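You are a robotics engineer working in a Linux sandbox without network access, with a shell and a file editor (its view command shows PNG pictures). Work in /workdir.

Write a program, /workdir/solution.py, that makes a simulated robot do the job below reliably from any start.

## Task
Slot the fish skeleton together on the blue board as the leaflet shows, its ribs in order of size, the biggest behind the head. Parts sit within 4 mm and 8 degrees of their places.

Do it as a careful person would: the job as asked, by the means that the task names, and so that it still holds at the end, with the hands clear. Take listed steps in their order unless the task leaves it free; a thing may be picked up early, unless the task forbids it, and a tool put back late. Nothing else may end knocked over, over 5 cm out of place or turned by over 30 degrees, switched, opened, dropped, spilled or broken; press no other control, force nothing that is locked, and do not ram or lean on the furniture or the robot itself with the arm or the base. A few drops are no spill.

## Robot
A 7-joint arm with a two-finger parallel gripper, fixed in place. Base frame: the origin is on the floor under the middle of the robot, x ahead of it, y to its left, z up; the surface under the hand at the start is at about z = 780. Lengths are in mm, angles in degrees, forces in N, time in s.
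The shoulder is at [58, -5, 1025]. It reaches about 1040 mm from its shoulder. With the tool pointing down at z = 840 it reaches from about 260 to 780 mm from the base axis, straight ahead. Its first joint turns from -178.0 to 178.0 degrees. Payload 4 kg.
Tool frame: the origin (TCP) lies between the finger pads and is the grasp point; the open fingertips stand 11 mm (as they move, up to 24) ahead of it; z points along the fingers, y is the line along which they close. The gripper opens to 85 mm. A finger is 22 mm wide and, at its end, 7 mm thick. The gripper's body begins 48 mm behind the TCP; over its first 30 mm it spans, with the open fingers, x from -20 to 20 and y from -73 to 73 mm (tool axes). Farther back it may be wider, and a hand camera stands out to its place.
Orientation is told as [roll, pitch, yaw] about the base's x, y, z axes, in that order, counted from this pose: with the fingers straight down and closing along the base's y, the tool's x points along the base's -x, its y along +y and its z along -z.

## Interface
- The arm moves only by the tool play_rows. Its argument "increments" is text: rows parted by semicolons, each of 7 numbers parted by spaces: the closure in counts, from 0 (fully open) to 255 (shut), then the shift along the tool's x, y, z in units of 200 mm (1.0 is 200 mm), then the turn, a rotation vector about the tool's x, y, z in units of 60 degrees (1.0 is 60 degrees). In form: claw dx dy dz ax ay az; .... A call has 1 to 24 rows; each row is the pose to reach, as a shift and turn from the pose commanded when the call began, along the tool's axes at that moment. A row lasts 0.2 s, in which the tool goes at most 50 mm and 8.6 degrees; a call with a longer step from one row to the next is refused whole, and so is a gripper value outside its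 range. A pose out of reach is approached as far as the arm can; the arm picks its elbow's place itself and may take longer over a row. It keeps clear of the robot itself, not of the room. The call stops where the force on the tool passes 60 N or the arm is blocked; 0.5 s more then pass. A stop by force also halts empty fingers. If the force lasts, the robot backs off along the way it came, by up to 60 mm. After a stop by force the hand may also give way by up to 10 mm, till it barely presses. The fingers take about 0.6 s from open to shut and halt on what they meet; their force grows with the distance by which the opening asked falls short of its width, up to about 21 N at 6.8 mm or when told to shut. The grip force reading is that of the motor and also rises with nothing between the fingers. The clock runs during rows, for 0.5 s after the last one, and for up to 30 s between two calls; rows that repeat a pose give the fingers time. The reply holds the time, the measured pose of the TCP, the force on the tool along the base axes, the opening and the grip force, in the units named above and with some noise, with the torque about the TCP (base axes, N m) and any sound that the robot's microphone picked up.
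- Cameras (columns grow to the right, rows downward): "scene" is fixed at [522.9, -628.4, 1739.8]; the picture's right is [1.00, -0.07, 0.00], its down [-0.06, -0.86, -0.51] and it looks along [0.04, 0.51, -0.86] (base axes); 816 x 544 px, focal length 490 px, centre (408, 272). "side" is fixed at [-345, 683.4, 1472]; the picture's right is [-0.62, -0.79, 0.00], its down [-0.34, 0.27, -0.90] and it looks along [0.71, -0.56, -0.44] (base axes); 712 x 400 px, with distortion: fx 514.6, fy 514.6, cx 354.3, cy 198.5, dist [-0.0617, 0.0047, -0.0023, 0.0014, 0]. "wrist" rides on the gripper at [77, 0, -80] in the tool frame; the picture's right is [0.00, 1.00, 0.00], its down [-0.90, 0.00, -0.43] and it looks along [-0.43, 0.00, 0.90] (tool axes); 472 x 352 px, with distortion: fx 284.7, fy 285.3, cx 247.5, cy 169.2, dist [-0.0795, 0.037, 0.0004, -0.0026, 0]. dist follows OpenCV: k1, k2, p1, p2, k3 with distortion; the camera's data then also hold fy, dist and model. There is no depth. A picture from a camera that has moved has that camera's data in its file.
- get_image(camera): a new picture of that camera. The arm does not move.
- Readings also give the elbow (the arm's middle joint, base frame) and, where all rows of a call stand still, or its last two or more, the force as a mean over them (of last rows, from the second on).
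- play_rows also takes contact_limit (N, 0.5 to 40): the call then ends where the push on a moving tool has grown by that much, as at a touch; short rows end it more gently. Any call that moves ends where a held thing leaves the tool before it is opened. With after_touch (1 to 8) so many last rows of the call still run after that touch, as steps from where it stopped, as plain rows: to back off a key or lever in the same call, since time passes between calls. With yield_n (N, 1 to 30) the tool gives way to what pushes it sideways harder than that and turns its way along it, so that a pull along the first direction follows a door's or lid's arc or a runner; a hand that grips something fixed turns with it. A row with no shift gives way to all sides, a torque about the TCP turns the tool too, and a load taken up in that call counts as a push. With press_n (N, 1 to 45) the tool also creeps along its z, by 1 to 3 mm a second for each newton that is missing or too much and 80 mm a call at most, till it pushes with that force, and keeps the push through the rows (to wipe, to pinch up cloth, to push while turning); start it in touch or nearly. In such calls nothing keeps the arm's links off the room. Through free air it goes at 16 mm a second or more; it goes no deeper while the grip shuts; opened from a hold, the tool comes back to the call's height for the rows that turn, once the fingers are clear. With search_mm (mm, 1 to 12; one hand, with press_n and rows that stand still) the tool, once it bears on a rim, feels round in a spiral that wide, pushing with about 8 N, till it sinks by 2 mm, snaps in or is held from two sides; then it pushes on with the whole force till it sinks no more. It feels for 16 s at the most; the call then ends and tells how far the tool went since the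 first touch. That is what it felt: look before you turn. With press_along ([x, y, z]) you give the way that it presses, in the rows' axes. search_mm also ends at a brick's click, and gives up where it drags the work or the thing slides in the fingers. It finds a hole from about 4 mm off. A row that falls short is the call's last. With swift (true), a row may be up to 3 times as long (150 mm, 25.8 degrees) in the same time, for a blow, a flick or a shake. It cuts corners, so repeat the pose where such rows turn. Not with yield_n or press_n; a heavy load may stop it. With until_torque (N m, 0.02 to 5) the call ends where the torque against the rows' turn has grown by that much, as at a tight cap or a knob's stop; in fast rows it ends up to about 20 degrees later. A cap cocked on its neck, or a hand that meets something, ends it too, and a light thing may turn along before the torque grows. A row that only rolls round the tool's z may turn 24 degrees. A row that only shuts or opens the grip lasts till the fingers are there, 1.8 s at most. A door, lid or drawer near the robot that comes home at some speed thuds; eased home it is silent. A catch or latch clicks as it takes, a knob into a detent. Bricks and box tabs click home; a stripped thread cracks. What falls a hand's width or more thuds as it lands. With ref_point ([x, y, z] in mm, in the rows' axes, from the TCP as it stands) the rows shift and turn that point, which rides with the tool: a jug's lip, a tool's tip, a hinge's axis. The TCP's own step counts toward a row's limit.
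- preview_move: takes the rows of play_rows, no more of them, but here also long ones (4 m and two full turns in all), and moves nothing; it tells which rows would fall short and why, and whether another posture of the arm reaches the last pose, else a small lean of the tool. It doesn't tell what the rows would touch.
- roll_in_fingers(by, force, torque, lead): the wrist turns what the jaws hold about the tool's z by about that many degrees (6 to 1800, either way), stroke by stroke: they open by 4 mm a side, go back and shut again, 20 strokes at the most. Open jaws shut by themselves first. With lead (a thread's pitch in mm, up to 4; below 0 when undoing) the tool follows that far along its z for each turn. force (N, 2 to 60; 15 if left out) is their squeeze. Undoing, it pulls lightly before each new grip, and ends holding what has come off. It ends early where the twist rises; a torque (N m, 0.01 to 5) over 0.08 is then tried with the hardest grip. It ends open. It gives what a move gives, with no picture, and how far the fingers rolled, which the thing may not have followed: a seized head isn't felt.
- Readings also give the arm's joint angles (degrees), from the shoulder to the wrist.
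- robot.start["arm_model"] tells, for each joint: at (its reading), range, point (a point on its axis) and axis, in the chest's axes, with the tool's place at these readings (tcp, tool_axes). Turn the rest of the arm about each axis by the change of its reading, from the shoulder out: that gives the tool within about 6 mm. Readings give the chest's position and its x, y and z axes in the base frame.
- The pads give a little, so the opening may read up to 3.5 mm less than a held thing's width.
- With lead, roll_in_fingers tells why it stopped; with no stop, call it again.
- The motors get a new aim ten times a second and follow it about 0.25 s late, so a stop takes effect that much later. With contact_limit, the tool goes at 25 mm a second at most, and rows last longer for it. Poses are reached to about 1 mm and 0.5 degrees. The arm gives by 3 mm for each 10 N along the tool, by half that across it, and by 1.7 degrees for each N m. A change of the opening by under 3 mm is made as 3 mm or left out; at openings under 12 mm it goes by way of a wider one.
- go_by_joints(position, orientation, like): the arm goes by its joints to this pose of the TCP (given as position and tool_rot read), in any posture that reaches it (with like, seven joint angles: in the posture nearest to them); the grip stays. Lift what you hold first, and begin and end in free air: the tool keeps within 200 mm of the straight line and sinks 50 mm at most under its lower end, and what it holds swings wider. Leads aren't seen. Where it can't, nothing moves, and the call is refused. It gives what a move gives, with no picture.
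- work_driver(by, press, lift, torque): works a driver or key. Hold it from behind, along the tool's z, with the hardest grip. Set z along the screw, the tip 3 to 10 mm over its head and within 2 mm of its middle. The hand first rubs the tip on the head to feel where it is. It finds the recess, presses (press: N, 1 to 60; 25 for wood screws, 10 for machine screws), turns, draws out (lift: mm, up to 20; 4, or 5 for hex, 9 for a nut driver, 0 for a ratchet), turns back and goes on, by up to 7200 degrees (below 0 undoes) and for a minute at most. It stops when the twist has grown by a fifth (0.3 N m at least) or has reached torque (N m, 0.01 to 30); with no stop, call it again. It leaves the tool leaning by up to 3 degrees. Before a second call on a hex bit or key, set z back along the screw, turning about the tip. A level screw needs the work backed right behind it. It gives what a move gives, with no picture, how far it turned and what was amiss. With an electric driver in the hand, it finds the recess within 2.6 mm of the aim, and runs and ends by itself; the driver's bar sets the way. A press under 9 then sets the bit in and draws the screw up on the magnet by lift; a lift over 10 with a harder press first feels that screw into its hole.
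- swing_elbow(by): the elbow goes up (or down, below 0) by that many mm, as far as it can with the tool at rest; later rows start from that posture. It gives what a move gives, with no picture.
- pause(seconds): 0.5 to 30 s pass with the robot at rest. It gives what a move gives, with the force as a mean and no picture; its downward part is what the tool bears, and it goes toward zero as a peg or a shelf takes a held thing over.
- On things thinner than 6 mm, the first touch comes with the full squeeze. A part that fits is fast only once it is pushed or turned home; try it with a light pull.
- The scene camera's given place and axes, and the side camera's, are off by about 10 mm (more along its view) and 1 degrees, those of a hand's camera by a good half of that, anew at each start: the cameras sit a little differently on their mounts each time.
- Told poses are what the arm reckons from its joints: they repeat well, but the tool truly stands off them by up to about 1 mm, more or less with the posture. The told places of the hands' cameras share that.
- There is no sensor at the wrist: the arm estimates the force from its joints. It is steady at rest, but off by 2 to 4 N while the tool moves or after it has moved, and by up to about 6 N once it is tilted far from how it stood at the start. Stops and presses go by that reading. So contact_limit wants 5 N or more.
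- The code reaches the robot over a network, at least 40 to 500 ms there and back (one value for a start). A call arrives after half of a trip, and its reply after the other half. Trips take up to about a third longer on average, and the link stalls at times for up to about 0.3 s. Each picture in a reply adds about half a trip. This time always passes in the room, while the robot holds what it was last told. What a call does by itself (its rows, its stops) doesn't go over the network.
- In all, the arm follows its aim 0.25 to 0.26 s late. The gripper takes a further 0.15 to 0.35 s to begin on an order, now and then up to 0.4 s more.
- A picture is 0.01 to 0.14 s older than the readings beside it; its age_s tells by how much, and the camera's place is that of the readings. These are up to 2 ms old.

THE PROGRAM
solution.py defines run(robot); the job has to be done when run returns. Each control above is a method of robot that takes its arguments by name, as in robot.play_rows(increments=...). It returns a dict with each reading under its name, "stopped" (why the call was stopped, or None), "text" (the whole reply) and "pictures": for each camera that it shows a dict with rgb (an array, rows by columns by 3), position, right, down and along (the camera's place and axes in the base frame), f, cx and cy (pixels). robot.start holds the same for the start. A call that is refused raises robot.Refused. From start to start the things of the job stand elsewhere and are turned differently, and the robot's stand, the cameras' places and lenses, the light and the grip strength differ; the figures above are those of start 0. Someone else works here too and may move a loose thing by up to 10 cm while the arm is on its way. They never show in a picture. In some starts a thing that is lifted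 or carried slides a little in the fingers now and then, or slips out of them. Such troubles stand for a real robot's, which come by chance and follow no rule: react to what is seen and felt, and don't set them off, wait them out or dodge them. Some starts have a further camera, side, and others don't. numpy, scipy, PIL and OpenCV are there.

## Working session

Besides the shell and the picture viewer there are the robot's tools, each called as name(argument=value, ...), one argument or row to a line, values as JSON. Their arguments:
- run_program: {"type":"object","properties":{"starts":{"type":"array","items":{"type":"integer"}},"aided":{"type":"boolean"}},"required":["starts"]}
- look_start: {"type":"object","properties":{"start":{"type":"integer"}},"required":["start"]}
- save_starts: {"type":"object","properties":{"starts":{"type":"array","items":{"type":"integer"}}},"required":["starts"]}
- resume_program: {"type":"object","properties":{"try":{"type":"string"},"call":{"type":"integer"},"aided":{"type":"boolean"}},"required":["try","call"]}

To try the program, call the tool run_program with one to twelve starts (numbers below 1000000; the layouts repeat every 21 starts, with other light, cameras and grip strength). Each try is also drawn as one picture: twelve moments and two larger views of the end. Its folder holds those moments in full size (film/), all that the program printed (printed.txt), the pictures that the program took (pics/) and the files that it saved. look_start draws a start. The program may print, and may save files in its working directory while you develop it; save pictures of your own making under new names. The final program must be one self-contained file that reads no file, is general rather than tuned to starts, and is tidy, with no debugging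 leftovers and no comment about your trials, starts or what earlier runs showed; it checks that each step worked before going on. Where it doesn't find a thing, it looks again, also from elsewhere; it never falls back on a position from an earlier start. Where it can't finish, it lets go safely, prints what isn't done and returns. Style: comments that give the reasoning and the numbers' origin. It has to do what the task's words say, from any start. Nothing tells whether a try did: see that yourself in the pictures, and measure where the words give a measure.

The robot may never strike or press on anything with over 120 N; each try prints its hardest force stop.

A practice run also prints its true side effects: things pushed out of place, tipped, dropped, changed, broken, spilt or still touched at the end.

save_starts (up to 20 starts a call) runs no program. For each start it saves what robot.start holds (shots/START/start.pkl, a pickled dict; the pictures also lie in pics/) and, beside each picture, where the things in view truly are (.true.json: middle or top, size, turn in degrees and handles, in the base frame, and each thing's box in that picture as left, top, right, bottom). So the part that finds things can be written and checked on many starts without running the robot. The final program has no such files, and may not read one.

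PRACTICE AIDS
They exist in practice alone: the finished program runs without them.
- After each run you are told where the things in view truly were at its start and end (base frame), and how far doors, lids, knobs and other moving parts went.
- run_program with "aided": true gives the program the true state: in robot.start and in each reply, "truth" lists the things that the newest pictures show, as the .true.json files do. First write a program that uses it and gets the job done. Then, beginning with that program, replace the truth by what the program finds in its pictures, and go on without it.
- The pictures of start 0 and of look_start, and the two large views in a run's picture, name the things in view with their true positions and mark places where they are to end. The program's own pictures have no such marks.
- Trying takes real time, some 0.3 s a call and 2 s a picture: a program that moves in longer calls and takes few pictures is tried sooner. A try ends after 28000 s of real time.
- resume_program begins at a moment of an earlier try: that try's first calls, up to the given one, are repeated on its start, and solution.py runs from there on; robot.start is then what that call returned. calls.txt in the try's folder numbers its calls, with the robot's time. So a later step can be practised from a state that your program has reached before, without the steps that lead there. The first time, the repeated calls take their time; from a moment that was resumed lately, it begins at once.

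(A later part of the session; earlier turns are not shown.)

View /workdir/runs/004_start0/film.png

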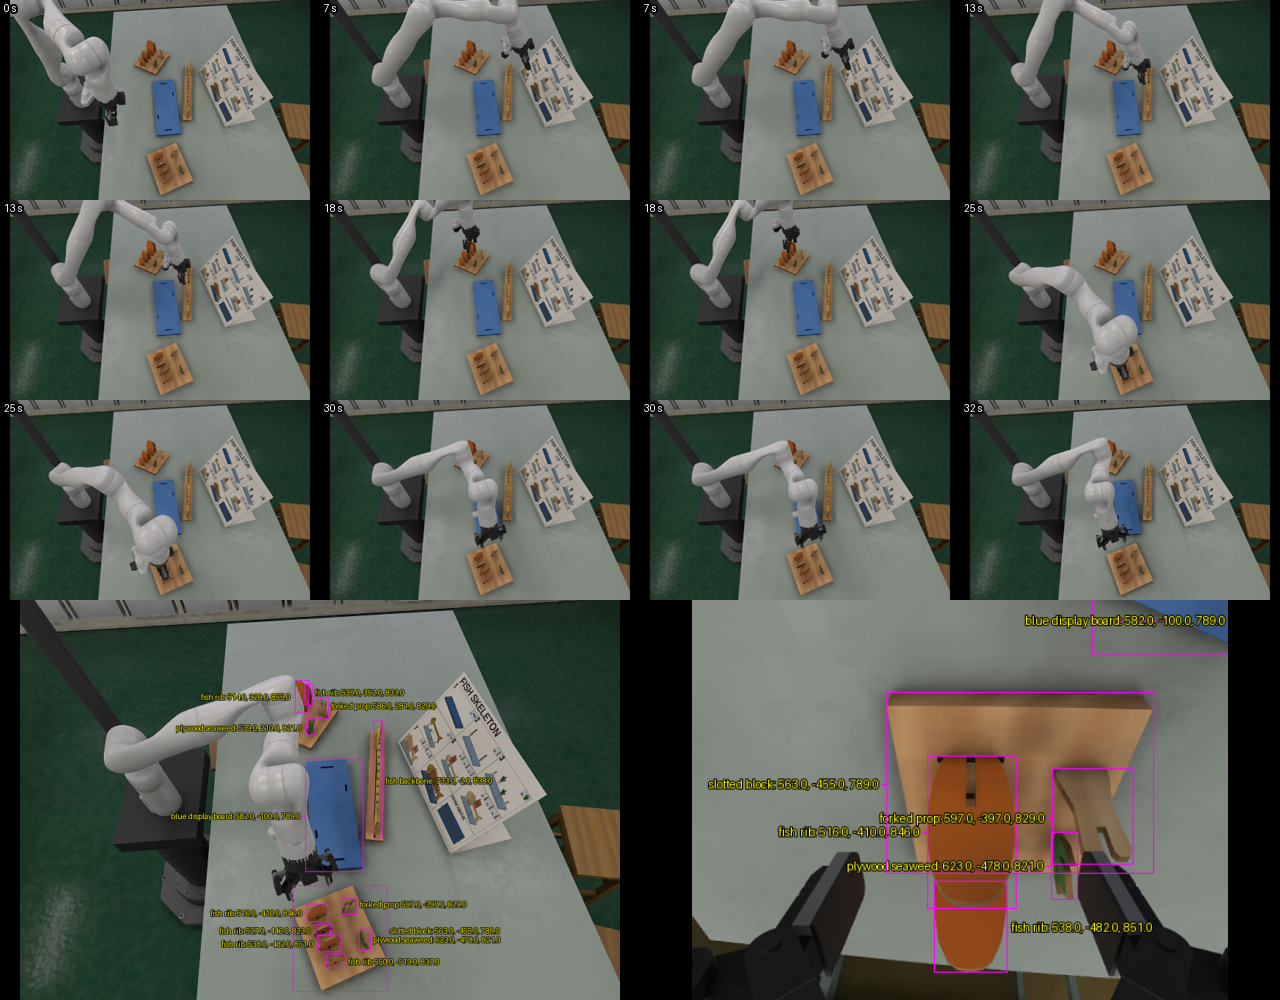

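View /workdir/pics/b.png

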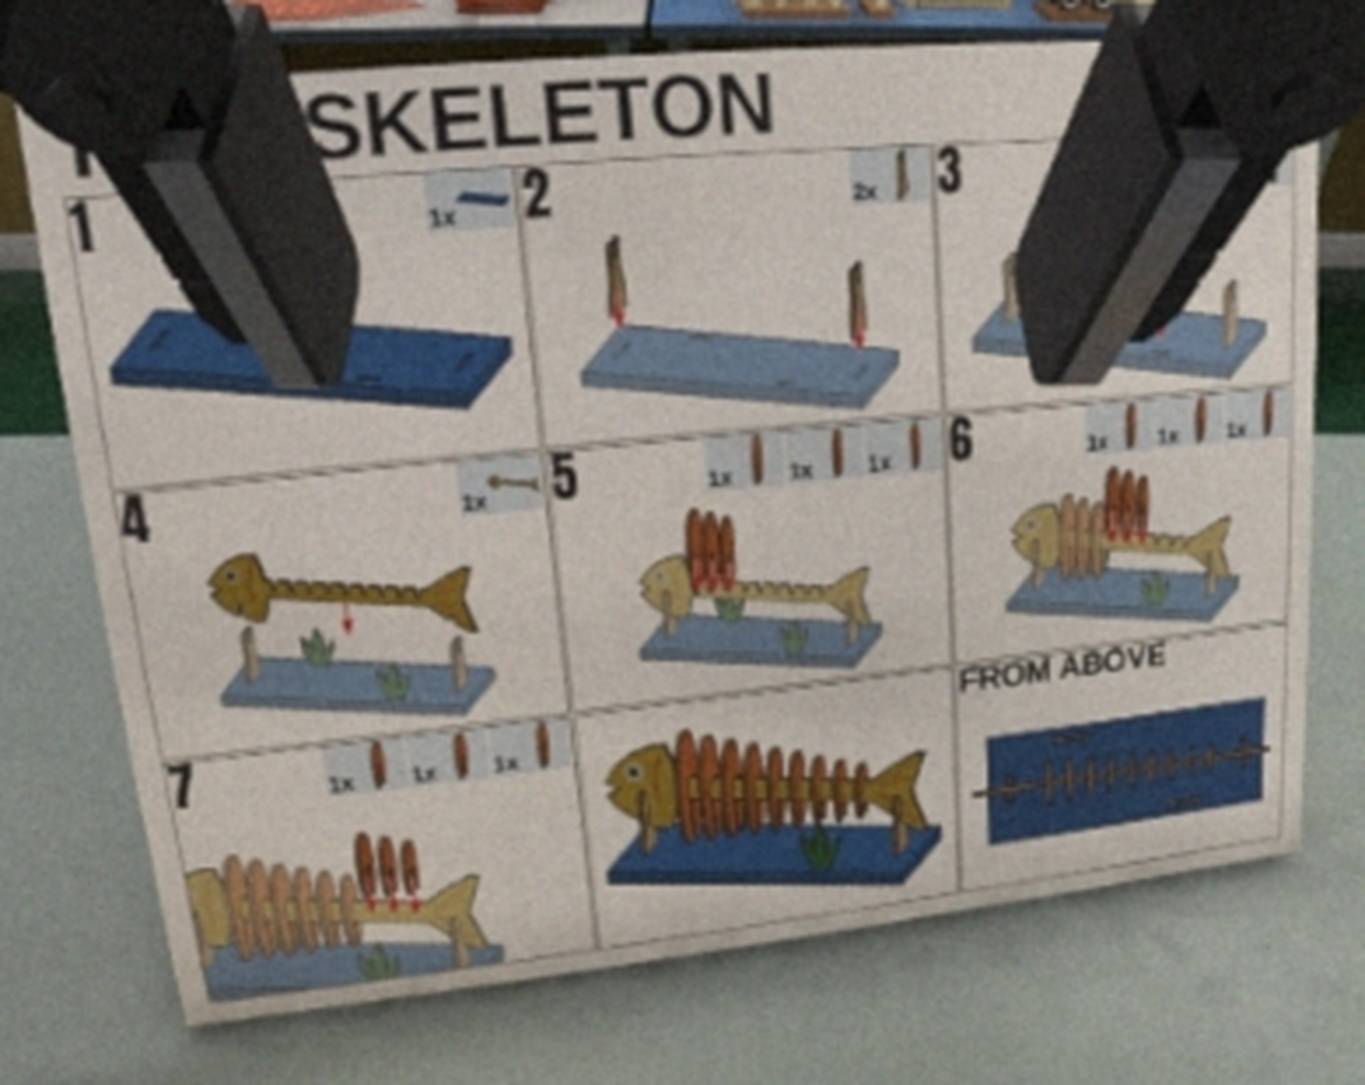

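```bash
cd /workdir; mkdir -p dev; cat > dev/xarm.py <<'E'
import numpy as np, pickle, time
from scipy.spatial.transform import Rotation as Rot
R0=np.diag([-1.,1,-1])
def Rof(rpy): return Rot.from_euler('xyz',rpy,degrees=True).as_matrix()@R0
def rpy_of(R): return Rot.from_matrix(R@R0).as_euler('xyz',degrees=True)
def Rz(a): return Rot.from_euler('z',a,degrees=True).as_matrix()
def rv(v): return Rot.from_rotvec(v,degrees=True).as_matrix()
def wrap(a): return (a+180)%360-180
CAM=np.array([77.,0,-80]); ALONG=np.array([-0.4305,0,0.9026])
DOWN=np.diag([1.,-1,-1])
def RH(h,tilt=(0,0)): return rv([tilt[0],tilt[1],0])@Rz(h)@DOWN
def split(R):
    z=R[:,2]; ax=np.cross([0,0,-1.],z); n=np.linalg.norm(ax)
    t=ax/n*np.degrees(np.arctan2(n,-z[2])) if n>1e-9 else np.zeros(3)
    M=rv(t).T@R
    return np.degrees(np.arctan2(M[1,0],M[0,0])),t[:2]
def az(p): return np.degrees(np.arctan2(p[1],p[0]-60))
class Arm:
    def __init__(s,robot):
        s.r=robot; s.claw=0; s.take(robot.start); s.shots=[]
    def take(s,o):
        s.o=o; s.p=np.array(o['position'],float); s.R=Rof(o['tool_rot']); return o
    def rows(s,rows,**kw):
        return s.take(s.r.play_rows(increments=';'.join('%d '%r[0]+' '.join('%.5f'%v for v in r[1:]) for r in rows),**kw))
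    def say(s,tag=''):
        o=s.o; extra=[k+':'+str(o[k]) for k in o if k not in ('stopped','text','time_s','position','tool_rot','wrist_force','moment','width','gripper_force','joint angles','elbow',"joints allow a turn about the tool's z of",'chest position','chest axes','truth','pictures')]
        print(tag,o['time_s'],o['position'],o['tool_rot'],'F',o['wrist_force'],'w',o['width'],o['gripper_force'],o['stopped'] or '',extra or '')
    def move(s,p,R,claw=None,step=40,hold=0,quiet=False,**kw):
        if claw is not None: s.claw=claw
        p=np.array(p,float)
        while True:
            h0,t0=split(s.R); h1,t1=split(R)
            j7=s.o['joint angles'][6]; h0=j7+az(s.p)+wrap(h0-j7-az(s.p))
            if abs(wrap(h1-h0))<20: h1=h0+wrap(h1-h0)
            else: h1=az(p)+wrap(h1-az(p))
            n=max(1,int(np.ceil(max(np.linalg.norm(p-s.p)/step,np.hypot(h1-h0,np.linalg.norm(t1-t0))/7))))
            rows=[]
            for k in range(1,min(n,20)+1):
                u=k/n; Rk=RH(h0+(h1-h0)*u,t0+(t1-t0)*u)
                rows.append([s.claw,*(s.R.T@(p-s.p)*u/200),*(Rot.from_matrix(s.R.T@Rk).as_rotvec(degrees=True)/60)])
            if n<=20: rows+=[rows[-1]]*hold
            o=s.rows(rows,**kw)
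            if not quiet or o['stopped']: s.say('move %s'%np.round(p,1))
            if n<=20 or o['stopped']: return o
    def settle(s,p,R,**kw):
        s.move(p,R,quiet=True,**kw); s.move(p,R,hold=1)
    def grip(s,claw):
        s.claw=claw; s.rows([[claw,0,0,0,0,0,0]]*3); s.say('grip %d'%claw)
    def shot(s,name,cam='wrist'):
        o=s.take(s.r.get_image(camera=cam)); s.shots.append((name,o))
    def look(s,tgt,dist,R,name):
        p=np.array(tgt,float)-R@ALONG*dist-R@CAM
        s.move(p,R,hold=3); s.shot(name)
    def save(s): pickle.dump(s.shots,open('shots.pkl','wb'))
E
cat > solution.py <<'E'
import sys; sys.path.insert(0,'/workdir/dev')
from xarm import *
import json
def run(robot):
    a=Arm(robot)
    T=robot.start['truth']
    B=np.array([632.,-50,798])
    for c in (100,150,170,190,200,210,220,255,0): a.grip(c)
    a.move([560,-50,1050],RH(0))
    for h in (0,-60,-120,60,120):
        a.look(B,300,RH(h),'board%d'%h)
    for y in (-150,0,150):
        for h in (0,90,-90):
            a.look(B+[0,y,0],170,RH(h),'boardc%d_%d'%(y,h))
    a.move([560,100,1050],RH(0))
    sc=robot.start['pictures']['scene']
    def show(name,d=270,off=(0,0,0)):
        z=-sc['right'] if sc['right'][0]<0 else sc['right']; y=sc['along']*(1)
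        R=np.c_[np.cross(y,z),y,z]
        if R[2,0]<0: R=np.c_[-R[:,0],-R[:,1],z]
        p=sc['position']+sc['along']*d-z*30
        p0,Rb=a.p.copy(),a.R.copy()
        a.move([520,250,1200],Rb)
        a.move(p,R,hold=3); a.shot(name,'scene')
        a.move([520,250,1200],Rb); a.move(p0,Rb)
    for nm,hh in (('forked prop',89),('plywood seaweed',72),('fish rib',140),('fish rib',113),('fish rib',95),('fish rib',86),('fish rib',68)):
        t=[t for t in T if t['name']==nm and t['size'][2]==hh and t['centre'][1]>0][0]
        h=t['yaw']+90 if nm!='plywood seaweed' else t['yaw']
        c=np.array(t['centre']); top=t['foot_top_z'][1]; R=RH(h)
        g=np.array([c[0],c[1],top-6])
        a.move([c[0],c[1],1000],R,claw=180); a.settle(g+[0,0,25],R); a.shot('pre_'+nm+str(hh))
        a.move(g,R,step=15); a.grip(255); g=a.p.copy(); a.shot('grip_'+nm+str(hh))
        a.move(g+[0,0,30],R,step=10); a.move([c[0],c[1],1060],R); a.shot('held_'+nm+str(hh))
        show(nm+str(hh))
        if nm=='fish rib' and hh>68:
            a.move([420,-150-hh*2,1000],RH(0)); a.move([420,-150-hh*2,790+hh-6],RH(0)); a.grip(150); a.move([420,-150-hh*2,1050],RH(0))
        else:
            a.settle(g+[0,0,20],R); a.move(g,R,step=5,contact_limit=8); a.grip(180); a.move([c[0],c[1],1020],R)
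    a.save()
E
```

```text
(no output)
```

run_program(
  starts=[3],
  aided=true,
)

```text
start 3: the program crashed; ended at 22 s after 13 calls; force stops 0; side effects: none; picture: runs/005_start3/film.png
truly, at the start (base frame, mm): fish backbone middle [811.0, 29.0, 838.0], turned -96.0 degrees; fish rib middle [602.0, 350.0, 833.0], turned -103.0 degrees; fish rib middle [593.0, 313.0, 855.0], turned -103.0 degrees; fish rib middle [584.0, 276.0, 819.0], turned -103.0 degrees; fish rib middle [575.0, 239.0, 842.0], turned -103.0 degrees; fish rib middle [567.0, 202.0, 828.0], turned -103.0 degrees; forked prop middle [675.0, 301.0, 829.0], turned -103.0 degrees; plywood seaweed middle [655.0, 218.0, 821.0], turned -103.0 degrees; fish rib middle [599.0, -324.0, 846.0], turned -106.0 degrees; fish rib middle [589.0, -360.0, 823.0], turned -106.0 degrees; fish rib middle [578.0, -397.0, 851.0], turned -106.0 degrees; fish rib middle [568.0, -433.0, 837.0], turned -106.0 degrees; forked prop middle [675.0, -357.0, 829.0], turned -106.0 degrees; plywood seaweed middle [652.0, -439.0, 821.0], turned -106.0 degrees; slotted block middle [615.0, 269.0, 789.0], turned -103.0 degrees; blue display board middle [632.0, -50.0, 789.0], turned -90.0 degrees
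truly, at the end (base frame, mm): fish backbone middle [811.0, 29.0, 838.0], turned -96.0 degrees; fish rib middle [602.0, 350.0, 833.0], turned -103.0 degrees; fish rib middle [593.0, 313.0, 855.0], turned -103.0 degrees; fish rib middle [584.0, 276.0, 819.0], turned -103.0 degrees; fish rib middle [575.0, 239.0, 842.0], turned -103.0 degrees; fish rib middle [567.0, 202.0, 828.0], turned -103.0 degrees; forked prop middle [675.0, 301.0, 829.0], turned -103.0 degrees; plywood seaweed middle [655.0, 218.0, 821.0], turned -103.0 degrees; fish rib middle [599.0, -324.0, 846.0], turned -106.0 degrees; fish rib middle [589.0, -360.0, 823.0], turned -106.0 degrees; fish rib middle [578.0, -397.0, 851.0], turned -106.0 degrees; fish rib middle [568.0, -433.0, 837.0], turned -106.0 degrees; forked prop middle [675.0, -357.0, 829.0], turned -106.0 degrees; plywood seaweed middle [652.0, -439.0, 821.0], turned -106.0 degrees; blue display board middle [632.0, -50.0, 789.0], turned -90.0 degrees; grooved strip middle [810.0, 24.0, 789.0], turned -96.0 degrees
grip 100 1.6 [439.3, 135.9, 1038.4] [0.0, 0.0, 0.0] F [0.0, 0.0, 0.1] w 52.6 0.1  ['mean force:[0.02, 0.03, 0.02]']
grip 150 3.2 [439.3, 135.9, 1038.4] [0.0, 0.0, 0.0] F [0.0, 0.1, 0.1] w 35.3 0.1  ['mean force:[0.03, 0.03, 0.04]']
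grip 170 4.8 [439.3, 135.9, 1038.4] [0.0, 0.0, 0.0] F [0.0, 0.0, 0.1] w 28.4 0.0  ['mean force:[0.03, 0.02, 0.07]']
grip 190 6.4 [439.3, 135.9, 1038.4] [0.0, 0.0, 0.0] F [0.1, 0.1, 0.2] w 21.2 0.1  ['mean force:[0.03, 0.03, 0.08]']
grip 200 7.6 [439.3, 135.9, 1038.4] [0.0, 0.0, 0.0] F [0.0, 0.0, 0.1] w 18.4 0.0  ['mean force:[0.03, 0.05, 0.12]']
grip 210 8.8 [439.3, 135.9, 1038.4] [0.0, 0.0, 0.0] F [0.1, 0.1, 0.1] w 15.1 0.1  ['mean force:[0.04, 0.05, 0.12]']
grip 220 9.9 [439.3, 135.9, 1038.4] [0.0, 0.0, 0.0] F [0.1, 0.1, 0.2] w 11.2 0.1  ['mean force:[0.03, 0.05, 0.13]']
grip 255 11.5 [439.3, 135.9, 1038.4] [0.0, 0.0, 0.0] F [0.1, 0.1, 0.1] w 0.0 28.7  ['mean force:[0.01, 0.06, 0.15]']
grip 0 13.5 [439.3, 135.9, 1038.4] [0.0, 0.0, 0.0] F [0.0, 0.1, 0.1] w 85.0 0.1  ['mean force:[0.03, 0.07, 0.13]']
move [ 560.  -50. 1050.] 18.1 [532.8, -7.5, 1047.1] [-0.1, -0.1, -138.6] F [-0.2, 0.5, 0.5] w 85.0 0.1  
move [ 560.  -50. 1050.] 19.9 [559.9, -50.3, 1049.5] [-0.2, 0.2, 179.9] F [-1.0, 2.2, 1.6] w 85.0 0.3  
move [684.2 -50.  988.8] 21.9 [683.5, -49.3, 989.5] [0.3, 0.1, -179.9] F [1.6, 0.9, 0.0] w 85.0 0.0  ['mean force:[1.37, 0.83, 0.25]']
Traceback (most recent call last):
  File "solution.py", line 11, in run
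    a.look(B,300,RH(h),'board%d'%h)
    ~~~~~~^^^^^^^^^^^^^^^^^^^^^^^^^
  File "/workdir/dev/xarm.py", line 53, in look
    s.move(p,R,hold=3); s.shot(name)
                        ~~~~~~^^^^^^
  File "/workdir/dev/xarm.py", line 50, in shot
    o=s.take(s.r.get_image(camera=cam)); s.shots.append((name,o))
  File "/workdir/dev/xarm.py", line 22, in take
    s.o=o; s.p=np.array(o['position'],float); s.R=Rof(o['tool_rot']); return o
                        ~^^^^^^^^^^^^
KeyError: 'position'
```

```bash
cd /workdir; python3 - <<'E'
s=open('dev/xarm.py').read()
s=s.replace("o=s.take(s.r.get_image(camera=cam)); s.shots.append((name,o))","o=s.r.get_image(camera=cam); s.shots.append((name,dict(s.o,pictures=o['pictures'],truth=o.get('truth'))))")
open('dev/xarm.py','w').write(s)
E
```

```text
(no output)
```

run_program(
  starts=[3],
  aided=true,
)

```text
start 3: the program ran to its end; ended at 315 s after 180 calls; force stops 0; side effects: none; picture: runs/006_start3/film.png
truly, at the start (base frame, mm): fish backbone middle [811.0, 29.0, 838.0], turned -96.0 degrees; fish rib middle [602.0, 350.0, 833.0], turned -103.0 degrees; fish rib middle [593.0, 313.0, 855.0], turned -103.0 degrees; fish rib middle [584.0, 276.0, 819.0], turned -103.0 degrees; fish rib middle [575.0, 239.0, 842.0], turned -103.0 degrees; fish rib middle [567.0, 202.0, 828.0], turned -103.0 degrees; forked prop middle [675.0, 301.0, 829.0], turned -103.0 degrees; plywood seaweed middle [655.0, 218.0, 821.0], turned -103.0 degrees; fish rib middle [599.0, -324.0, 846.0], turned -106.0 degrees; fish rib middle [589.0, -360.0, 823.0], turned -106.0 degrees; fish rib middle [578.0, -397.0, 851.0], turned -106.0 degrees; fish rib middle [568.0, -433.0, 837.0], turned -106.0 degrees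; forked prop middle [675.0, -357.0, 829.0], turned -106.0 degrees; plywood seaweed middle [652.0, -439.0, 821.0], turned -106.0 degrees; slotted block middle [615.0, 269.0, 789.0], turned -103.0 degrees; blue display board middle [632.0, -50.0, 789.0], turned -90.0 degrees
truly, at the end (base frame, mm): fish backbone middle [811.0, 29.0, 838.0], turned -96.0 degrees; fish rib middle [417.0, -390.0, 790.0], turned -91.0 degrees; fish rib middle [418.0, -513.0, 783.0], turned -125.0 degrees; fish rib middle [584.0, 275.0, 819.0], turned -103.0 degrees; fish rib middle [419.0, -436.0, 788.0], turned -91.0 degrees; fish rib middle [417.0, -322.0, 823.0], turned -90.0 degrees; forked prop middle [674.0, 300.0, 830.0], turned -103.0 degrees; plywood seaweed middle [655.0, 218.0, 821.0], turned -103.0 degrees; fish rib middle [599.0, -324.0, 846.0], turned -106.0 degrees; fish rib middle [589.0, -360.0, 823.0], turned -106.0 degrees; fish rib middle [578.0, -397.0, 851.0], turned -106.0 degrees; fish rib middle [568.0, -433.0, 837.0], turned -106.0 degrees; forked prop middle [675.0, -357.0, 829.0], turned -106.0 degrees; slotted block middle [615.0, 268.0, 789.0], turned -103.0 degrees; blue display board middle [632.0, -50.0, 789.0], turned -90.0 degrees; grooved strip middle [810.0, 24.0, 789.0], turned -96.0 degrees
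74, -3.55, -2.51]']
move [ 520.  250. 1200.] 272.0 [518.9, 250.4, 1199.7] [-0.3, 0.1, 166.5] F [-0.2, -1.6, 0.8] w 6.1 37.4  
move [ 566.4  201.7 1060.2] 273.4 [567.2, 201.8, 1059.6] [-0.4, 0.2, 167.0] F [-0.2, -0.2, 1.2] w 6.1 37.1  
move [ 420. -322. 1000.] 277.5 [421.4, -322.0, 1005.0] [0.6, 0.1, 180.0] F [0.9, 0.4, 0.9] w 6.1 37.2  
move [ 420. -322.  870.] 278.9 [418.8, -321.6, 869.8] [0.0, -0.2, 179.9] F [-0.7, 0.5, 0.2] w 6.1 37.1  
grip 150 280.5 [418.9, -321.4, 869.8] [0.0, -0.3, 179.9] F [-0.4, 0.3, 0.4] w 34.9 0.0  ['mean force:[-0.43, 0.36, 0.3]']
move [ 420. -322. 1050.] 282.8 [420.5, -323.5, 1048.7] [-0.3, -0.2, 179.9] F [0.1, 0.4, 0.8] w 34.9 0.1  
move [ 584.  276. 1000.] 287.4 [580.9, 276.4, 1000.9] [-0.1, 0.1, 167.3] F [-0.9, 0.6, -2.0] w 24.8 0.0  
move [584. 276. 872.] 290.5 [583.8, 275.8, 871.8] [0.0, 0.0, 166.9] F [1.1, 1.0, -0.6] w 24.8 0.1  
move [584. 276. 847.] 291.7 [584.4, 275.9, 846.8] [0.0, 0.0, 166.9] F [-0.5, 0.1, 2.6] w 24.8 0.0  
grip 255 293.5 [584.4, 275.9, 847.0] [0.0, 0.0, 167.4] F [0.0, 0.2, 2.7] w 6.1 37.3  ['mean force:[-0.18, 0.16, 2.75]']
move [584.4 275.9 877. ] 294.8 [584.1, 275.9, 877.5] [0.0, 0.0, 166.9] F [-0.6, 1.0, -0.9] w 6.1 37.2  
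move [ 584.  276. 1060.] 296.4 [583.9, 276.2, 1059.9] [0.0, 0.0, 166.9] F [-0.1, 1.3, 0.3] w 6.1 37.6  
move [ 520.  250. 1200.] 298.1 [519.6, 250.7, 1200.1] [0.0, -0.1, 166.9] F [0.0, 0.1, 0.8] w 6.1 37.1  
move [ 428.5  392.1 1374. ] 302.3 [428.3, 392.6, 1373.2] [-90.2, 38.2, 113.0] F [2.9, -1.4, -0.9] w 6.1 37.2  ['mean force:[2.85, -1.57, -0.93]']
move [ 520.  250. 1200.] 306.2 [520.3, 250.2, 1200.0] [-0.1, 0.0, 166.7] F [-0.3, -0.8, -0.3] w 6.1 37.4  
move [ 583.9  276.2 1059.9] 307.6 [583.6, 275.3, 1060.1] [0.1, -0.2, 167.1] F [0.4, 0.5, 1.5] w 6.1 36.9  
move [584.4 275.9 867. ] 310.2 [583.7, 275.7, 866.8] [0.0, 0.0, 167.1] F [0.6, -0.7, -0.7] w 6.1 37.1  
move [584.4 275.9 847. ] 311.8 [584.2, 275.8, 854.4] [0.0, 0.0, 167.1] F [0.5, -0.4, 1.3] w 6.1 37.7 stopped in row 4: the force on the tool changed by as much as was asked; the commanded pose now lies on the row's line, as far along as the tool got ["stopped in row 4:the force on the tool changed by as much as was asked; the commanded pose now lies on the row's line, as far along as the tool got"]
grip 180 313.4 [584.2, 275.8, 854.4] [0.0, 0.0, 166.6] F [0.4, -0.5, 1.4] w 24.8 0.0  ['mean force:[0.42, -0.52, 1.36]']
move [ 584.  276. 1020.] 315.0 [583.3, 276.1, 1020.1] [0.2, 0.5, 167.1] F [1.8, 1.2, 1.1] w 24.8 0.0
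```

```bash
cd /workdir; grep -n -i "stopped\|grip 255" runs/006_start3/printed.txt | cut -c1-160; cat > dev/geo.py <<'E'
import numpy as np, cv2, pickle
def proj(c,P):
    d=np.asarray(P,float)-c['position']; z=d@c['along']; x=d@c['right']/z; y=d@c['down']/z
    if 'dist' in c:
        k1,k2,p1,p2,k3=c['dist']; r2=x*x+y*y; g=1+r2*(k1+r2*(k2+r2*k3))
        x,y=x*g+2*p1*x*y+p2*(r2+2*x*x),y*g+p1*(r2+2*y*y)+2*p2*x*y
    return np.stack([c['f']*x+c['cx'],c.get('fy',c['f'])*y+c['cy']],-1)
def rect(c,o,u,v,ur,vr,s):
    U,V=np.meshgrid(np.arange(ur[0],ur[1],1/s),np.arange(vr[1],vr[0],-1/s))
    q=proj(c,np.asarray(o)+U[...,None]*np.asarray(u)+V[...,None]*np.asarray(v)).astype(np.float32)
    return cv2.remap(c['rgb'],q[...,0],q[...,1],cv2.INTER_CUBIC)
def grid(im,ur,vr,s,step=10):
    im=im.copy(); ov=im.copy()
    for u in range(int(np.ceil(ur[0]/step))*step,int(ur[1]),step):
        x=int(round((u-ur[0])*s)); cv2.line(ov,(x,0),(x,im.shape[0]),(255,255,255),1); cv2.putText(im,str(u),(x+2,12),0,0.4,(255,0,255),1)
    for v in range(int(np.ceil(vr[0]/step))*step,int(vr[1]),step):
        y=int(round((vr[1]-v)*s)); cv2.line(ov,(0,y),(im.shape[1],y),(255,255,255),1); cv2.putText(im,str(v),(2,y-2),0,0.4,(255,0,255),1)
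    return cv2.addWeighted(im,0.75,ov,0.25,0)
def save(f,im): cv2.imwrite(f,im[...,::-1])
E
python3 - <<'E'
import sys; sys.path.insert(0,'dev')
from geo import *
S=pickle.load(open('runs/006_start3/shots.pkl','rb'))
print([n for n,o in S])
ims=[o['pictures']['scene']['rgb'][100:480,260:680] for n,o in S if 'scene' in o['pictures']]
ims.append(ims[0]*0)
save('pics/a.png',np.vstack([np.hstack(ims[:4]),np.hstack(ims[4:8])]))
ims=[o['pictures']['wrist']['rgb'] for n,o in S if n.split('_')[0] in('pre','grip','held') and n[-2:] in ('89','72','40','68')]
save('pics/b.png',np.vstack([np.hstack(ims[i:i+3]) for i in range(0,12,3)]))
E
```

```text
8:grip 255 11.5 [439.3, 135.9, 1038.4] [0.0, 0.0, 0.0] F [0.0, 0.0, 0.1] w 0.0 28.7  ['mean force:[0.01, 0.06, 0.15]']
34:grip 255 95.4 [674.8, 301.0, 867.9] [0.0, 0.1, 166.8] F [-0.9, 2.5, 2.5] w 6.1 37.8  ['mean force:[-0.93, 1.99, 2.56]']
42:move [674.8 301.  867.9] 115.0 [674.8, 301.1, 872.8] [0.1, 0.0, 167.0] F [0.2, -0.3, 3.3] w 6.1 38.6 stopped in row 4: the force on the tool changed by as mu
48:grip 255 127.0 [654.7, 218.1, 851.2] [0.1, -0.2, 77.4] F [-0.7, 1.1, 2.0] w 6.1 36.8  ['mean force:[-0.9, 1.06, 1.91]']
62:grip 255 157.9 [592.9, 313.3, 918.4] [0.2, -0.2, 166.7] F [-0.8, 0.1, 1.5] w 6.1 37.4  ['mean force:[-0.81, 0.15, 1.53]']
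76:grip 255 189.7 [574.5, 239.7, 891.9] [0.1, -0.2, 167.2] F [-0.3, 1.9, 0.3] w 6.1 37.2  ['mean force:[-0.4, 1.69, 0.27]']
90:grip 255 223.5 [601.0, 349.9, 874.1] [-0.3, -0.2, 167.3] F [1.0, 0.9, 0.4] w 6.1 37.7  ['mean force:[0.99, 0.84, 0.4]']
104:grip 255 258.7 [567.3, 202.1, 864.9] [0.1, -0.1, 167.0] F [-0.4, 0.2, 0.7] w 6.1 36.8  ['mean force:[-0.34, 0.23, 0.76]']
118:grip 255 293.5 [584.4, 275.9, 847.0] [0.0, 0.0, 167.4] F [0.0, 0.2, 2.7] w 6.1 37.3  ['mean force:[-0.18, 0.16, 2.75]']
126:move [584.4 275.9 847. ] 311.8 [584.2, 275.8, 854.4] [0.0, 0.0, 167.1] F [0.5, -0.4, 1.3] w 6.1 37.7 stopped in row 4: the force on the tool changed by as m
['board0', 'board-60', 'board-120', 'board60', 'board120', 'boardc-150_0', 'boardc-150_90', 'boardc-150_-90', 'boardc0_0', 'boardc0_90', 'boardc0_-90', 'boardc150_0', 'boardc150_90', 'boardc150_-90', 'pre_forked prop89', 'grip_forked prop89', 'held_forked prop89', 'forked prop89', 'pre_plywood seaweed72', 'grip_plywood seaweed72', 'held_plywood seaweed72', 'plywood seaweed72', 'pre_fish rib140', 'grip_fish rib140', 'held_fish rib140', 'fish rib140', 'pre_fish rib113', 'grip_fish rib113', 'held_fish rib113', 'fish rib113', 'pre_fish rib95', 'grip_fish rib95', 'held_fish rib95', 'fish rib95', 'pre_fish rib86', 'grip_fish rib86', 'held_fish rib86', 'fish rib86', 'pre_fish rib68', 'grip_fish rib68', 'held_fish rib68', 'fish rib68']
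```

View /workdir/pics/a.png

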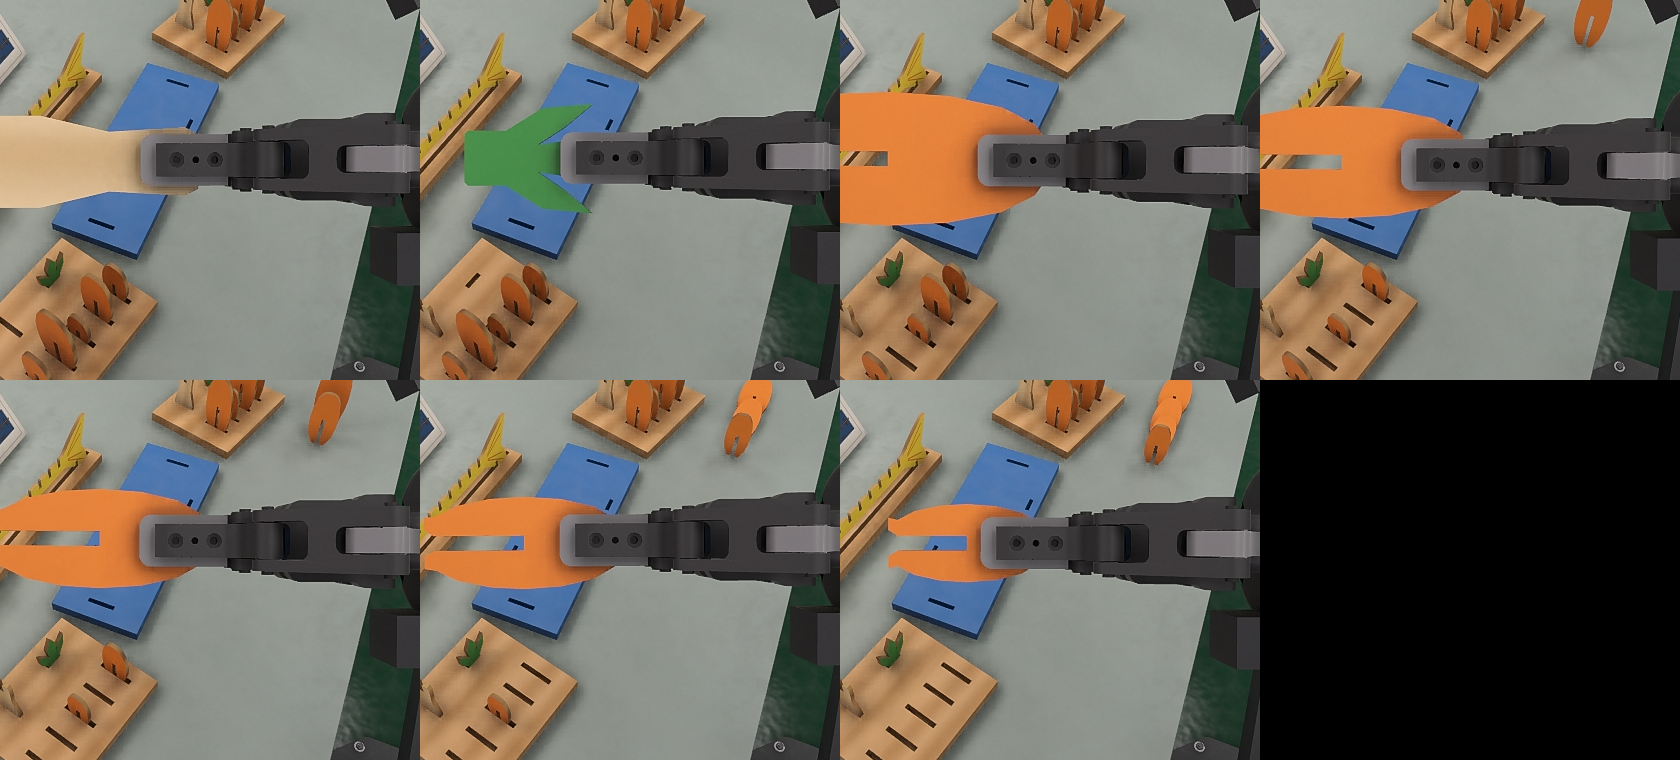

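View /workdir/pics/b.png

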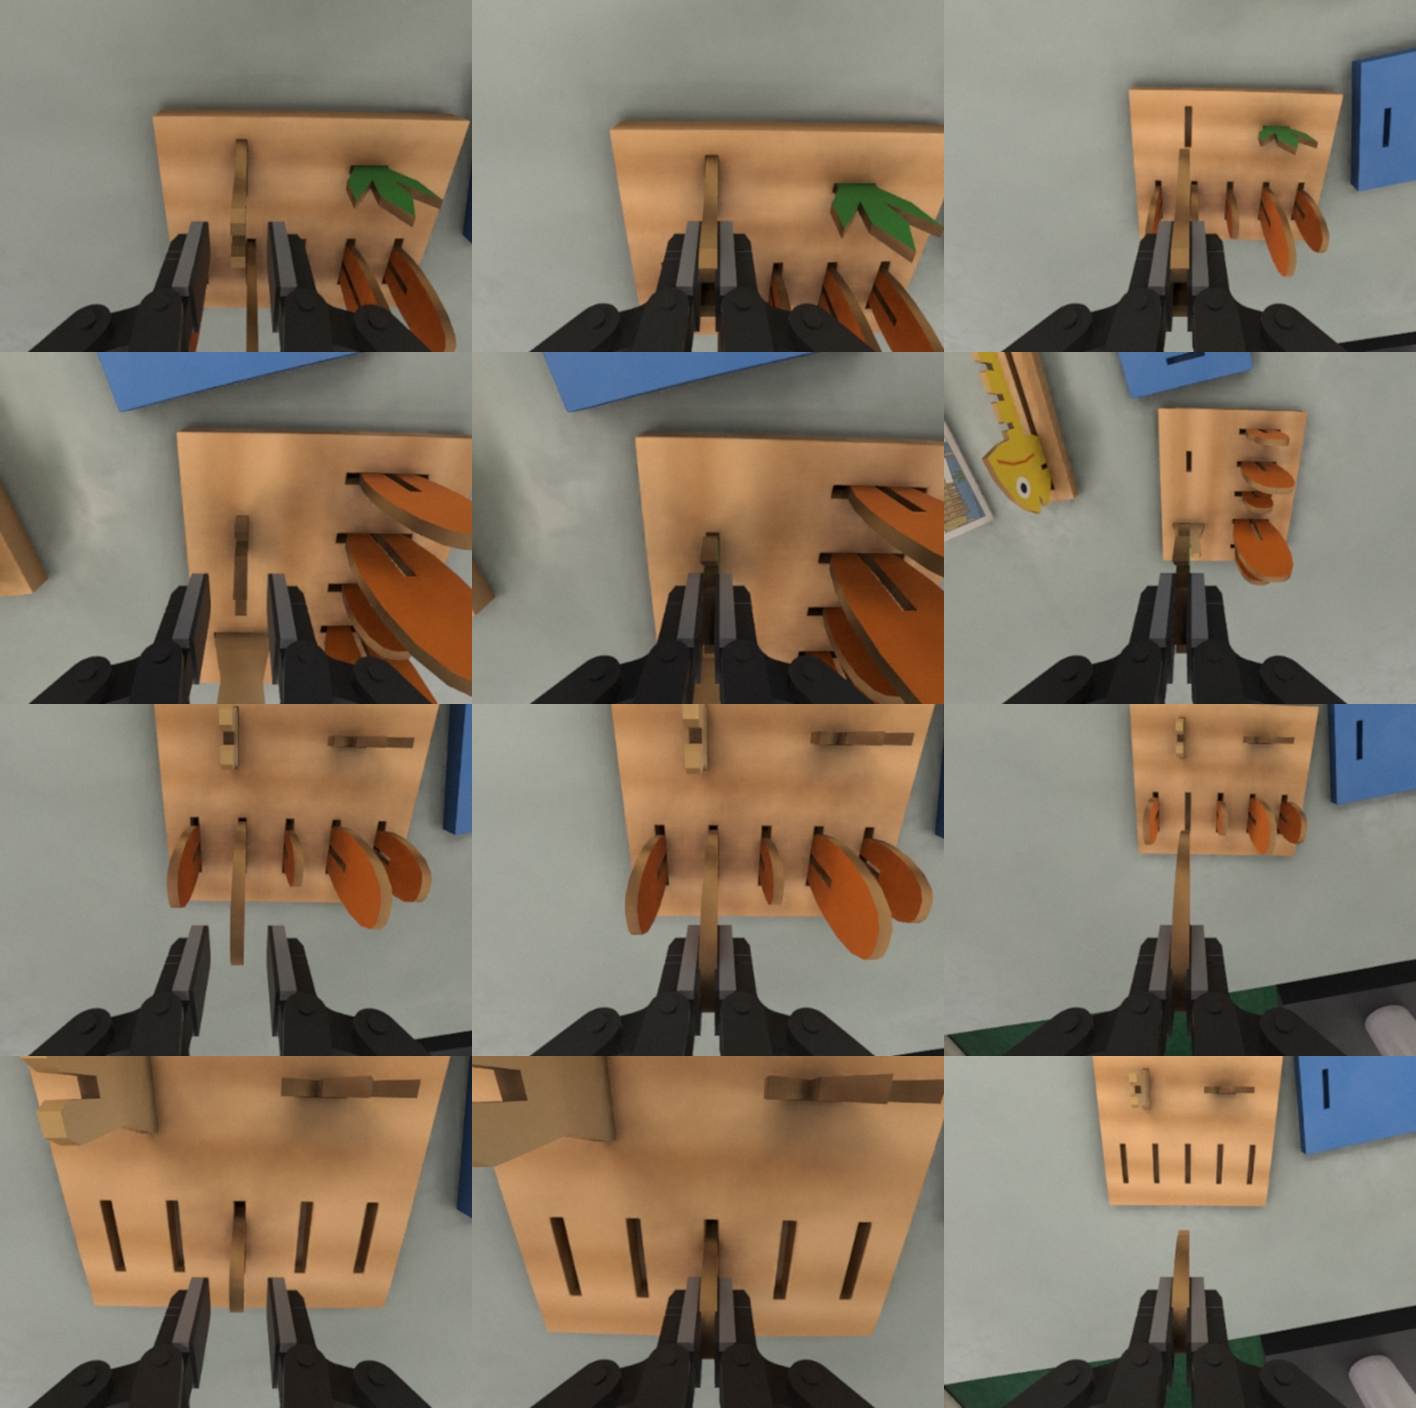

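```bash
cd /workdir; python3 - <<'E'
import sys; sys.path.insert(0,'dev')
from geo import *
from xarm import Rof
S=dict(pickle.load(open('runs/006_start3/shots.pkl','rb')))
np.set_printoptions(precision=1,suppress=True,linewidth=200)
for n,W in (('forked prop89',40),('plywood seaweed72',48),('fish rib140',58),('fish rib113',49),('fish rib95',43),('fish rib86',40),('fish rib68',34)):
    o=S[n]; c=o['pictures']['scene']; R=Rof(o['tool_rot']); p=np.array(o['position'])
    s=8
    im=rect(c,p-R[:,1]*3,R[:,0],-R[:,2],(-40,40),(-145,15),s).astype(float)
    r,g,b=im[...,0],im[...,1],im[...,2]
    if 'rib' in n: m=(r>200)&(r-b>130)
    elif 'prop' in n: m=(r>170)&(r-b>25)
    else: m=(g-r>30)&(g-b>30)
    m=cv2.morphologyEx(m.astype(np.uint8),cv2.MORPH_OPEN,np.ones((3,3)))
    cs,_=cv2.findContours(m,cv2.RETR_EXTERNAL,cv2.CHAIN_APPROX_NONE); k=max(cs,key=cv2.contourArea)
    (cx,cy),(w,h),ang=cv2.minAreaRect(k)
    ap=cv2.approxPolyDP(k,2.5,True)[:,0].astype(float)
    P=np.c_[ap[:,0]/s-40,15-ap[:,1]/s]
    x0=(P[:,0].max()+P[:,0].min())/2
    print(n,'w',P[:,0].max()-P[:,0].min(),'x0',x0,'bottom',P[:,1].min()); P-=[x0,P[:,1].min()]
    print(' '.join('(%.1f,%.1f)'%tuple(q) for q in P))
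    S[n]['r']=im.astype(np.uint8)
save('pics/a.png',cv2.resize(np.hstack([S[n]['r'] for n in ('forked prop89','plywood seaweed72','fish rib140','fish rib68')]),None,fx=0.6,fy=0.6,interpolation=cv2.INTER_AREA))
E
```

```text
forked prop89 w 72.25 x0 3.75 bottom -122.125
(12.6,92.4) (11.5,92.1) (12.4,91.2) (10.5,90.6) (10.4,89.6) (9.6,89.6) (9.8,89.0) (8.9,88.4) (8.5,87.1) (4.9,86.4) (3.6,85.2) (-1.0,85.2) (-8.0,86.6) (-10.6,88.5) (-11.6,88.5) (-12.4,90.0) (-12.0,75.2) (-19.0,47.5) (-18.8,29.9) (-17.5,28.5) (-13.4,28.2) (-14.2,27.8) (-14.0,26.9) (-15.0,26.1) (-14.4,25.8) (-14.4,25.0) (-13.1,25.0) (-13.2,24.5) (-8.2,28.5) (-5.5,28.2) (-14.0,20.8) (-12.9,20.2) (-13.1,18.6) (-15.2,18.0) (-15.8,17.1) (-16.5,17.0) (-14.0,15.0) (-10.2,14.1) (-4.8,14.4) (-4.6,14.0) (-5.5,13.4) (-10.9,13.4) (-14.5,14.2) (-17.4,15.8) (-17.4,15.1) (-18.6,14.8) (-20.2,12.4) (-22.0,11.4) (-22.4,10.6) (-22.9,10.8) (-23.4,9.6) (-26.4,7.9) (-26.6,7.0) (-28.6,6.5) (-29.1,4.9) (-29.8,6.1) (-31.4,6.4) (-31.1,7.4) (-30.2,7.1) (-30.8,9.2) (-32.4,9.6) (-33.1,12.5) (-33.9,12.8) (-36.1,11.0) (-36.1,10.4) (-30.4,0.0) (-27.9,2.5) (-28.9,3.1) (-28.4,4.6) (-27.4,5.4) (-28.2,5.6) (-28.2,6.1) (-26.5,5.9) (-24.2,7.1) (-23.8,6.9) (-25.9,3.4) (-21.9,4.0) (-19.9,3.9) (-19.5,3.2) (-17.6,3.8) (-15.1,5.0) (-13.9,6.4) (-6.8,10.5) (-1.8,14.4) (-5.0,18.0) (-6.9,18.6) (-5.9,19.5) (-5.8,20.2) (-7.2,20.6) (-7.6,21.2) (-6.2,22.4) (-4.5,21.6) (-3.5,21.8) (-2.2,20.4) (0.4,23.0) (-0.5,24.4) (0.2,25.0) (-1.1,25.0) (-2.4,25.6) (-1.1,26.9) (1.6,26.5) (2.9,25.1) (6.1,28.2) (18.0,28.4) (19.4,30.0) (19.2,39.6) (19.6,41.1) (19.2,44.0) (21.0,44.0) (22.1,42.8) (24.4,45.2) (23.8,46.8) (21.8,47.2) (22.8,48.4) (25.5,48.1) (26.8,47.1) (28.5,49.1) (28.9,50.5) (26.1,51.4) (27.0,52.2) (30.1,52.1) (31.2,51.0) (32.8,52.5) (32.6,53.9) (33.2,54.4) (30.4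,55.1) (31.6,56.1) (35.1,55.4) (36.1,56.6) (36.1,58.8) (35.4,58.8) (36.1,59.5) (36.1,61.4) (34.9,59.2) (33.8,58.9) (33.5,62.1) (33.0,59.8) (31.5,59.2) (31.4,58.5) (28.8,56.2) (28.6,56.9) (28.0,57.0) (28.8,57.8) (28.5,58.1) (19.8,50.5) (19.1,49.5) (18.2,51.1) (18.5,52.4) (16.5,58.5) (14.1,70.1) (12.2,76.2) (13.0,87.1)
plywood seaweed72 w 44.625 x0 4.4375 bottom -73.5
(-22.2,52.1) (-22.3,49.2) (-21.3,44.1) (-20.4,32.9) (-10.9,17.4) (-11.1,1.6) (-9.8,0.4) (-4.6,0.0) (10.2,0.8) (11.3,2.0) (11.6,17.2) (19.8,30.5) (20.7,32.6) (22.3,52.0) (21.3,51.5) (13.6,42.0) (6.4,31.5) (5.7,31.9) (6.4,37.8) (6.2,39.5) (-5.9,39.5) (-5.6,31.9) (-6.2,31.5) (-13.6,42.0) (-18.6,47.9) (-19.8,50.0)
fish rib140 w 55.0 x0 5.5 bottom -137.125
(15.8,122.4) (15.1,122.4) (15.1,121.6) (15.9,121.5) (15.9,119.5) (14.4,116.1) (14.6,114.5) (12.6,107.2) (11.9,105.8) (10.2,104.9) (9.9,103.4) (9.2,102.8) (8.1,102.6) (7.9,101.9) (6.6,101.4) (6.0,100.5) (5.0,100.6) (-0.4,99.1) (-7.0,99.2) (-7.6,100.0) (-9.8,100.1) (-12.6,101.1) (-15.1,103.0) (-16.4,107.1) (-17.0,107.6) (-16.8,108.4) (-18.4,109.6) (-18.5,114.2) (-19.4,115.8) (-20.5,115.9) (-21.9,113.1) (-26.5,89.2) (-27.5,65.5) (-26.4,43.9) (-22.6,21.8) (-19.9,16.9) (-16.1,7.8) (-10.4,0.0) (-5.9,0.0) (-3.9,2.8) (-3.4,6.0) (-3.8,38.0) (-3.4,39.2) (-3.6,42.5) (-3.1,43.5) (-3.6,48.4) (-3.8,66.4) (-3.2,67.0) (1.9,67.1) (2.6,66.9) (3.0,66.0) (2.9,45.9) (2.2,45.5) (3.1,43.0) (3.2,4.2) (5.9,0.1) (10.1,0.2) (15.8,7.6) (22.1,21.8) (25.9,43.6) (26.8,66.1) (27.5,68.4) (26.6,72.9) (26.2,81.8) (24.9,93.9) (20.5,113.4)
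fish rib113 w 45.875 x0 6.0625 bottom -112.0
(15.7,93.6) (14.8,93.4) (14.8,90.8) (13.9,89.1) (13.8,86.9) (12.6,84.8) (12.1,82.0) (10.8,80.8) (10.4,79.6) (7.4,76.6) (1.3,74.8) (-0.1,73.9) (-9.8,73.9) (-11.1,75.2) (-12.9,75.9) (-14.1,76.8) (-14.1,77.2) (-16.4,78.5) (-17.8,80.5) (-18.3,85.4) (-18.9,85.9) (-19.3,85.6) (-19.3,83.5) (-19.8,82.9) (-21.8,73.9) (-22.9,57.9) (-22.1,35.8) (-18.4,17.0) (-15.2,10.2) (-13.1,4.4) (-12.1,3.6) (-11.1,0.9) (-10.1,0.0) (-5.4,0.4) (-3.2,3.9) (-3.4,9.5) (-2.9,17.8) (-3.6,37.1) (-3.3,48.8) (-3.7,50.8) (-3.2,54.2) (2.1,54.5) (3.2,53.5) (2.9,29.9) (3.3,19.5) (2.9,16.4) (3.4,14.9) (3.6,4.0) (4.8,1.8) (6.1,0.4) (9.4,0.4) (10.6,0.9) (13.3,6.0) (18.6,18.1) (21.1,31.9) (22.3,34.8) (22.1,37.1) (22.6,37.9) (22.3,40.9) (22.9,53.8) (21.2,74.8) (17.4,91.5) (16.6,93.1)
fish rib95 w 39.875 x0 5.5625 bottom -94.75
(15.3,76.0) (14.9,73.9) (14.2,73.2) (14.1,69.8) (12.6,64.1) (11.2,63.2) (9.7,60.6) (5.6,58.2) (4.2,58.1) (2.2,57.0) (-6.6,56.6) (-10.6,58.0) (-13.2,59.6) (-15.2,62.0) (-15.3,62.8) (-16.6,63.8) (-16.3,64.2) (-17.3,66.1) (-17.9,66.0) (-18.9,62.1) (-19.9,47.0) (-19.1,28.8) (-16.2,15.0) (-12.4,6.8) (-10.1,0.1) (-5.2,0.0) (-3.1,4.0) (-3.7,44.5) (-3.2,45.5) (2.6,45.6) (3.4,44.6) (3.3,15.1) (2.9,13.1) (3.3,12.5) (3.6,3.5) (6.1,0.2) (10.2,0.4) (12.1,6.1) (16.9,15.2) (16.7,16.4) (17.4,17.4) (17.7,21.4) (19.6,29.9) (19.9,47.8) (18.7,62.2)
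fish rib86 w 36.875 x0 3.5625 bottom -89.5
(15.6,62.0) (14.3,58.8) (11.9,56.5) (11.2,54.9) (10.1,54.6) (8.9,53.5) (3.3,51.4) (-5.4,51.4) (-6.4,52.0) (-7.6,52.0) (-7.9,52.6) (-11.2,53.9) (-13.1,55.8) (-15.2,58.9) (-15.8,60.8) (-16.2,60.5) (-16.1,59.5) (-16.8,59.1) (-17.6,55.6) (-18.4,43.1) (-17.8,28.1) (-15.2,14.4) (-11.2,6.0) (-10.7,1.9) (-9.9,0.6) (-5.7,0.6) (-3.3,4.4) (-3.6,41.0) (-2.6,41.9) (2.6,41.9) (3.6,40.6) (3.2,4.2) (5.3,0.1) (8.4,0.0) (10.2,0.8) (11.2,5.1) (15.3,13.8) (17.9,26.6) (18.4,45.2) (17.4,56.9) (16.3,61.2)
fish rib68 w 13.625 x0 13.5625 bottom -71.125
(5.8,43.6) (4.9,43.5) (4.7,41.6) (4.2,41.5) (4.1,40.2) (3.1,38.5) (1.4,37.6) (0.7,36.5) (-0.7,35.5) (-2.7,35.2) (-3.3,34.5) (-6.8,33.2) (-5.3,32.0) (-5.6,3.8) (-2.9,0.0) (1.2,0.1) (0.3,3.4) (3.9,10.6) (5.7,18.2) (6.4,23.4) (6.8,31.8)
```

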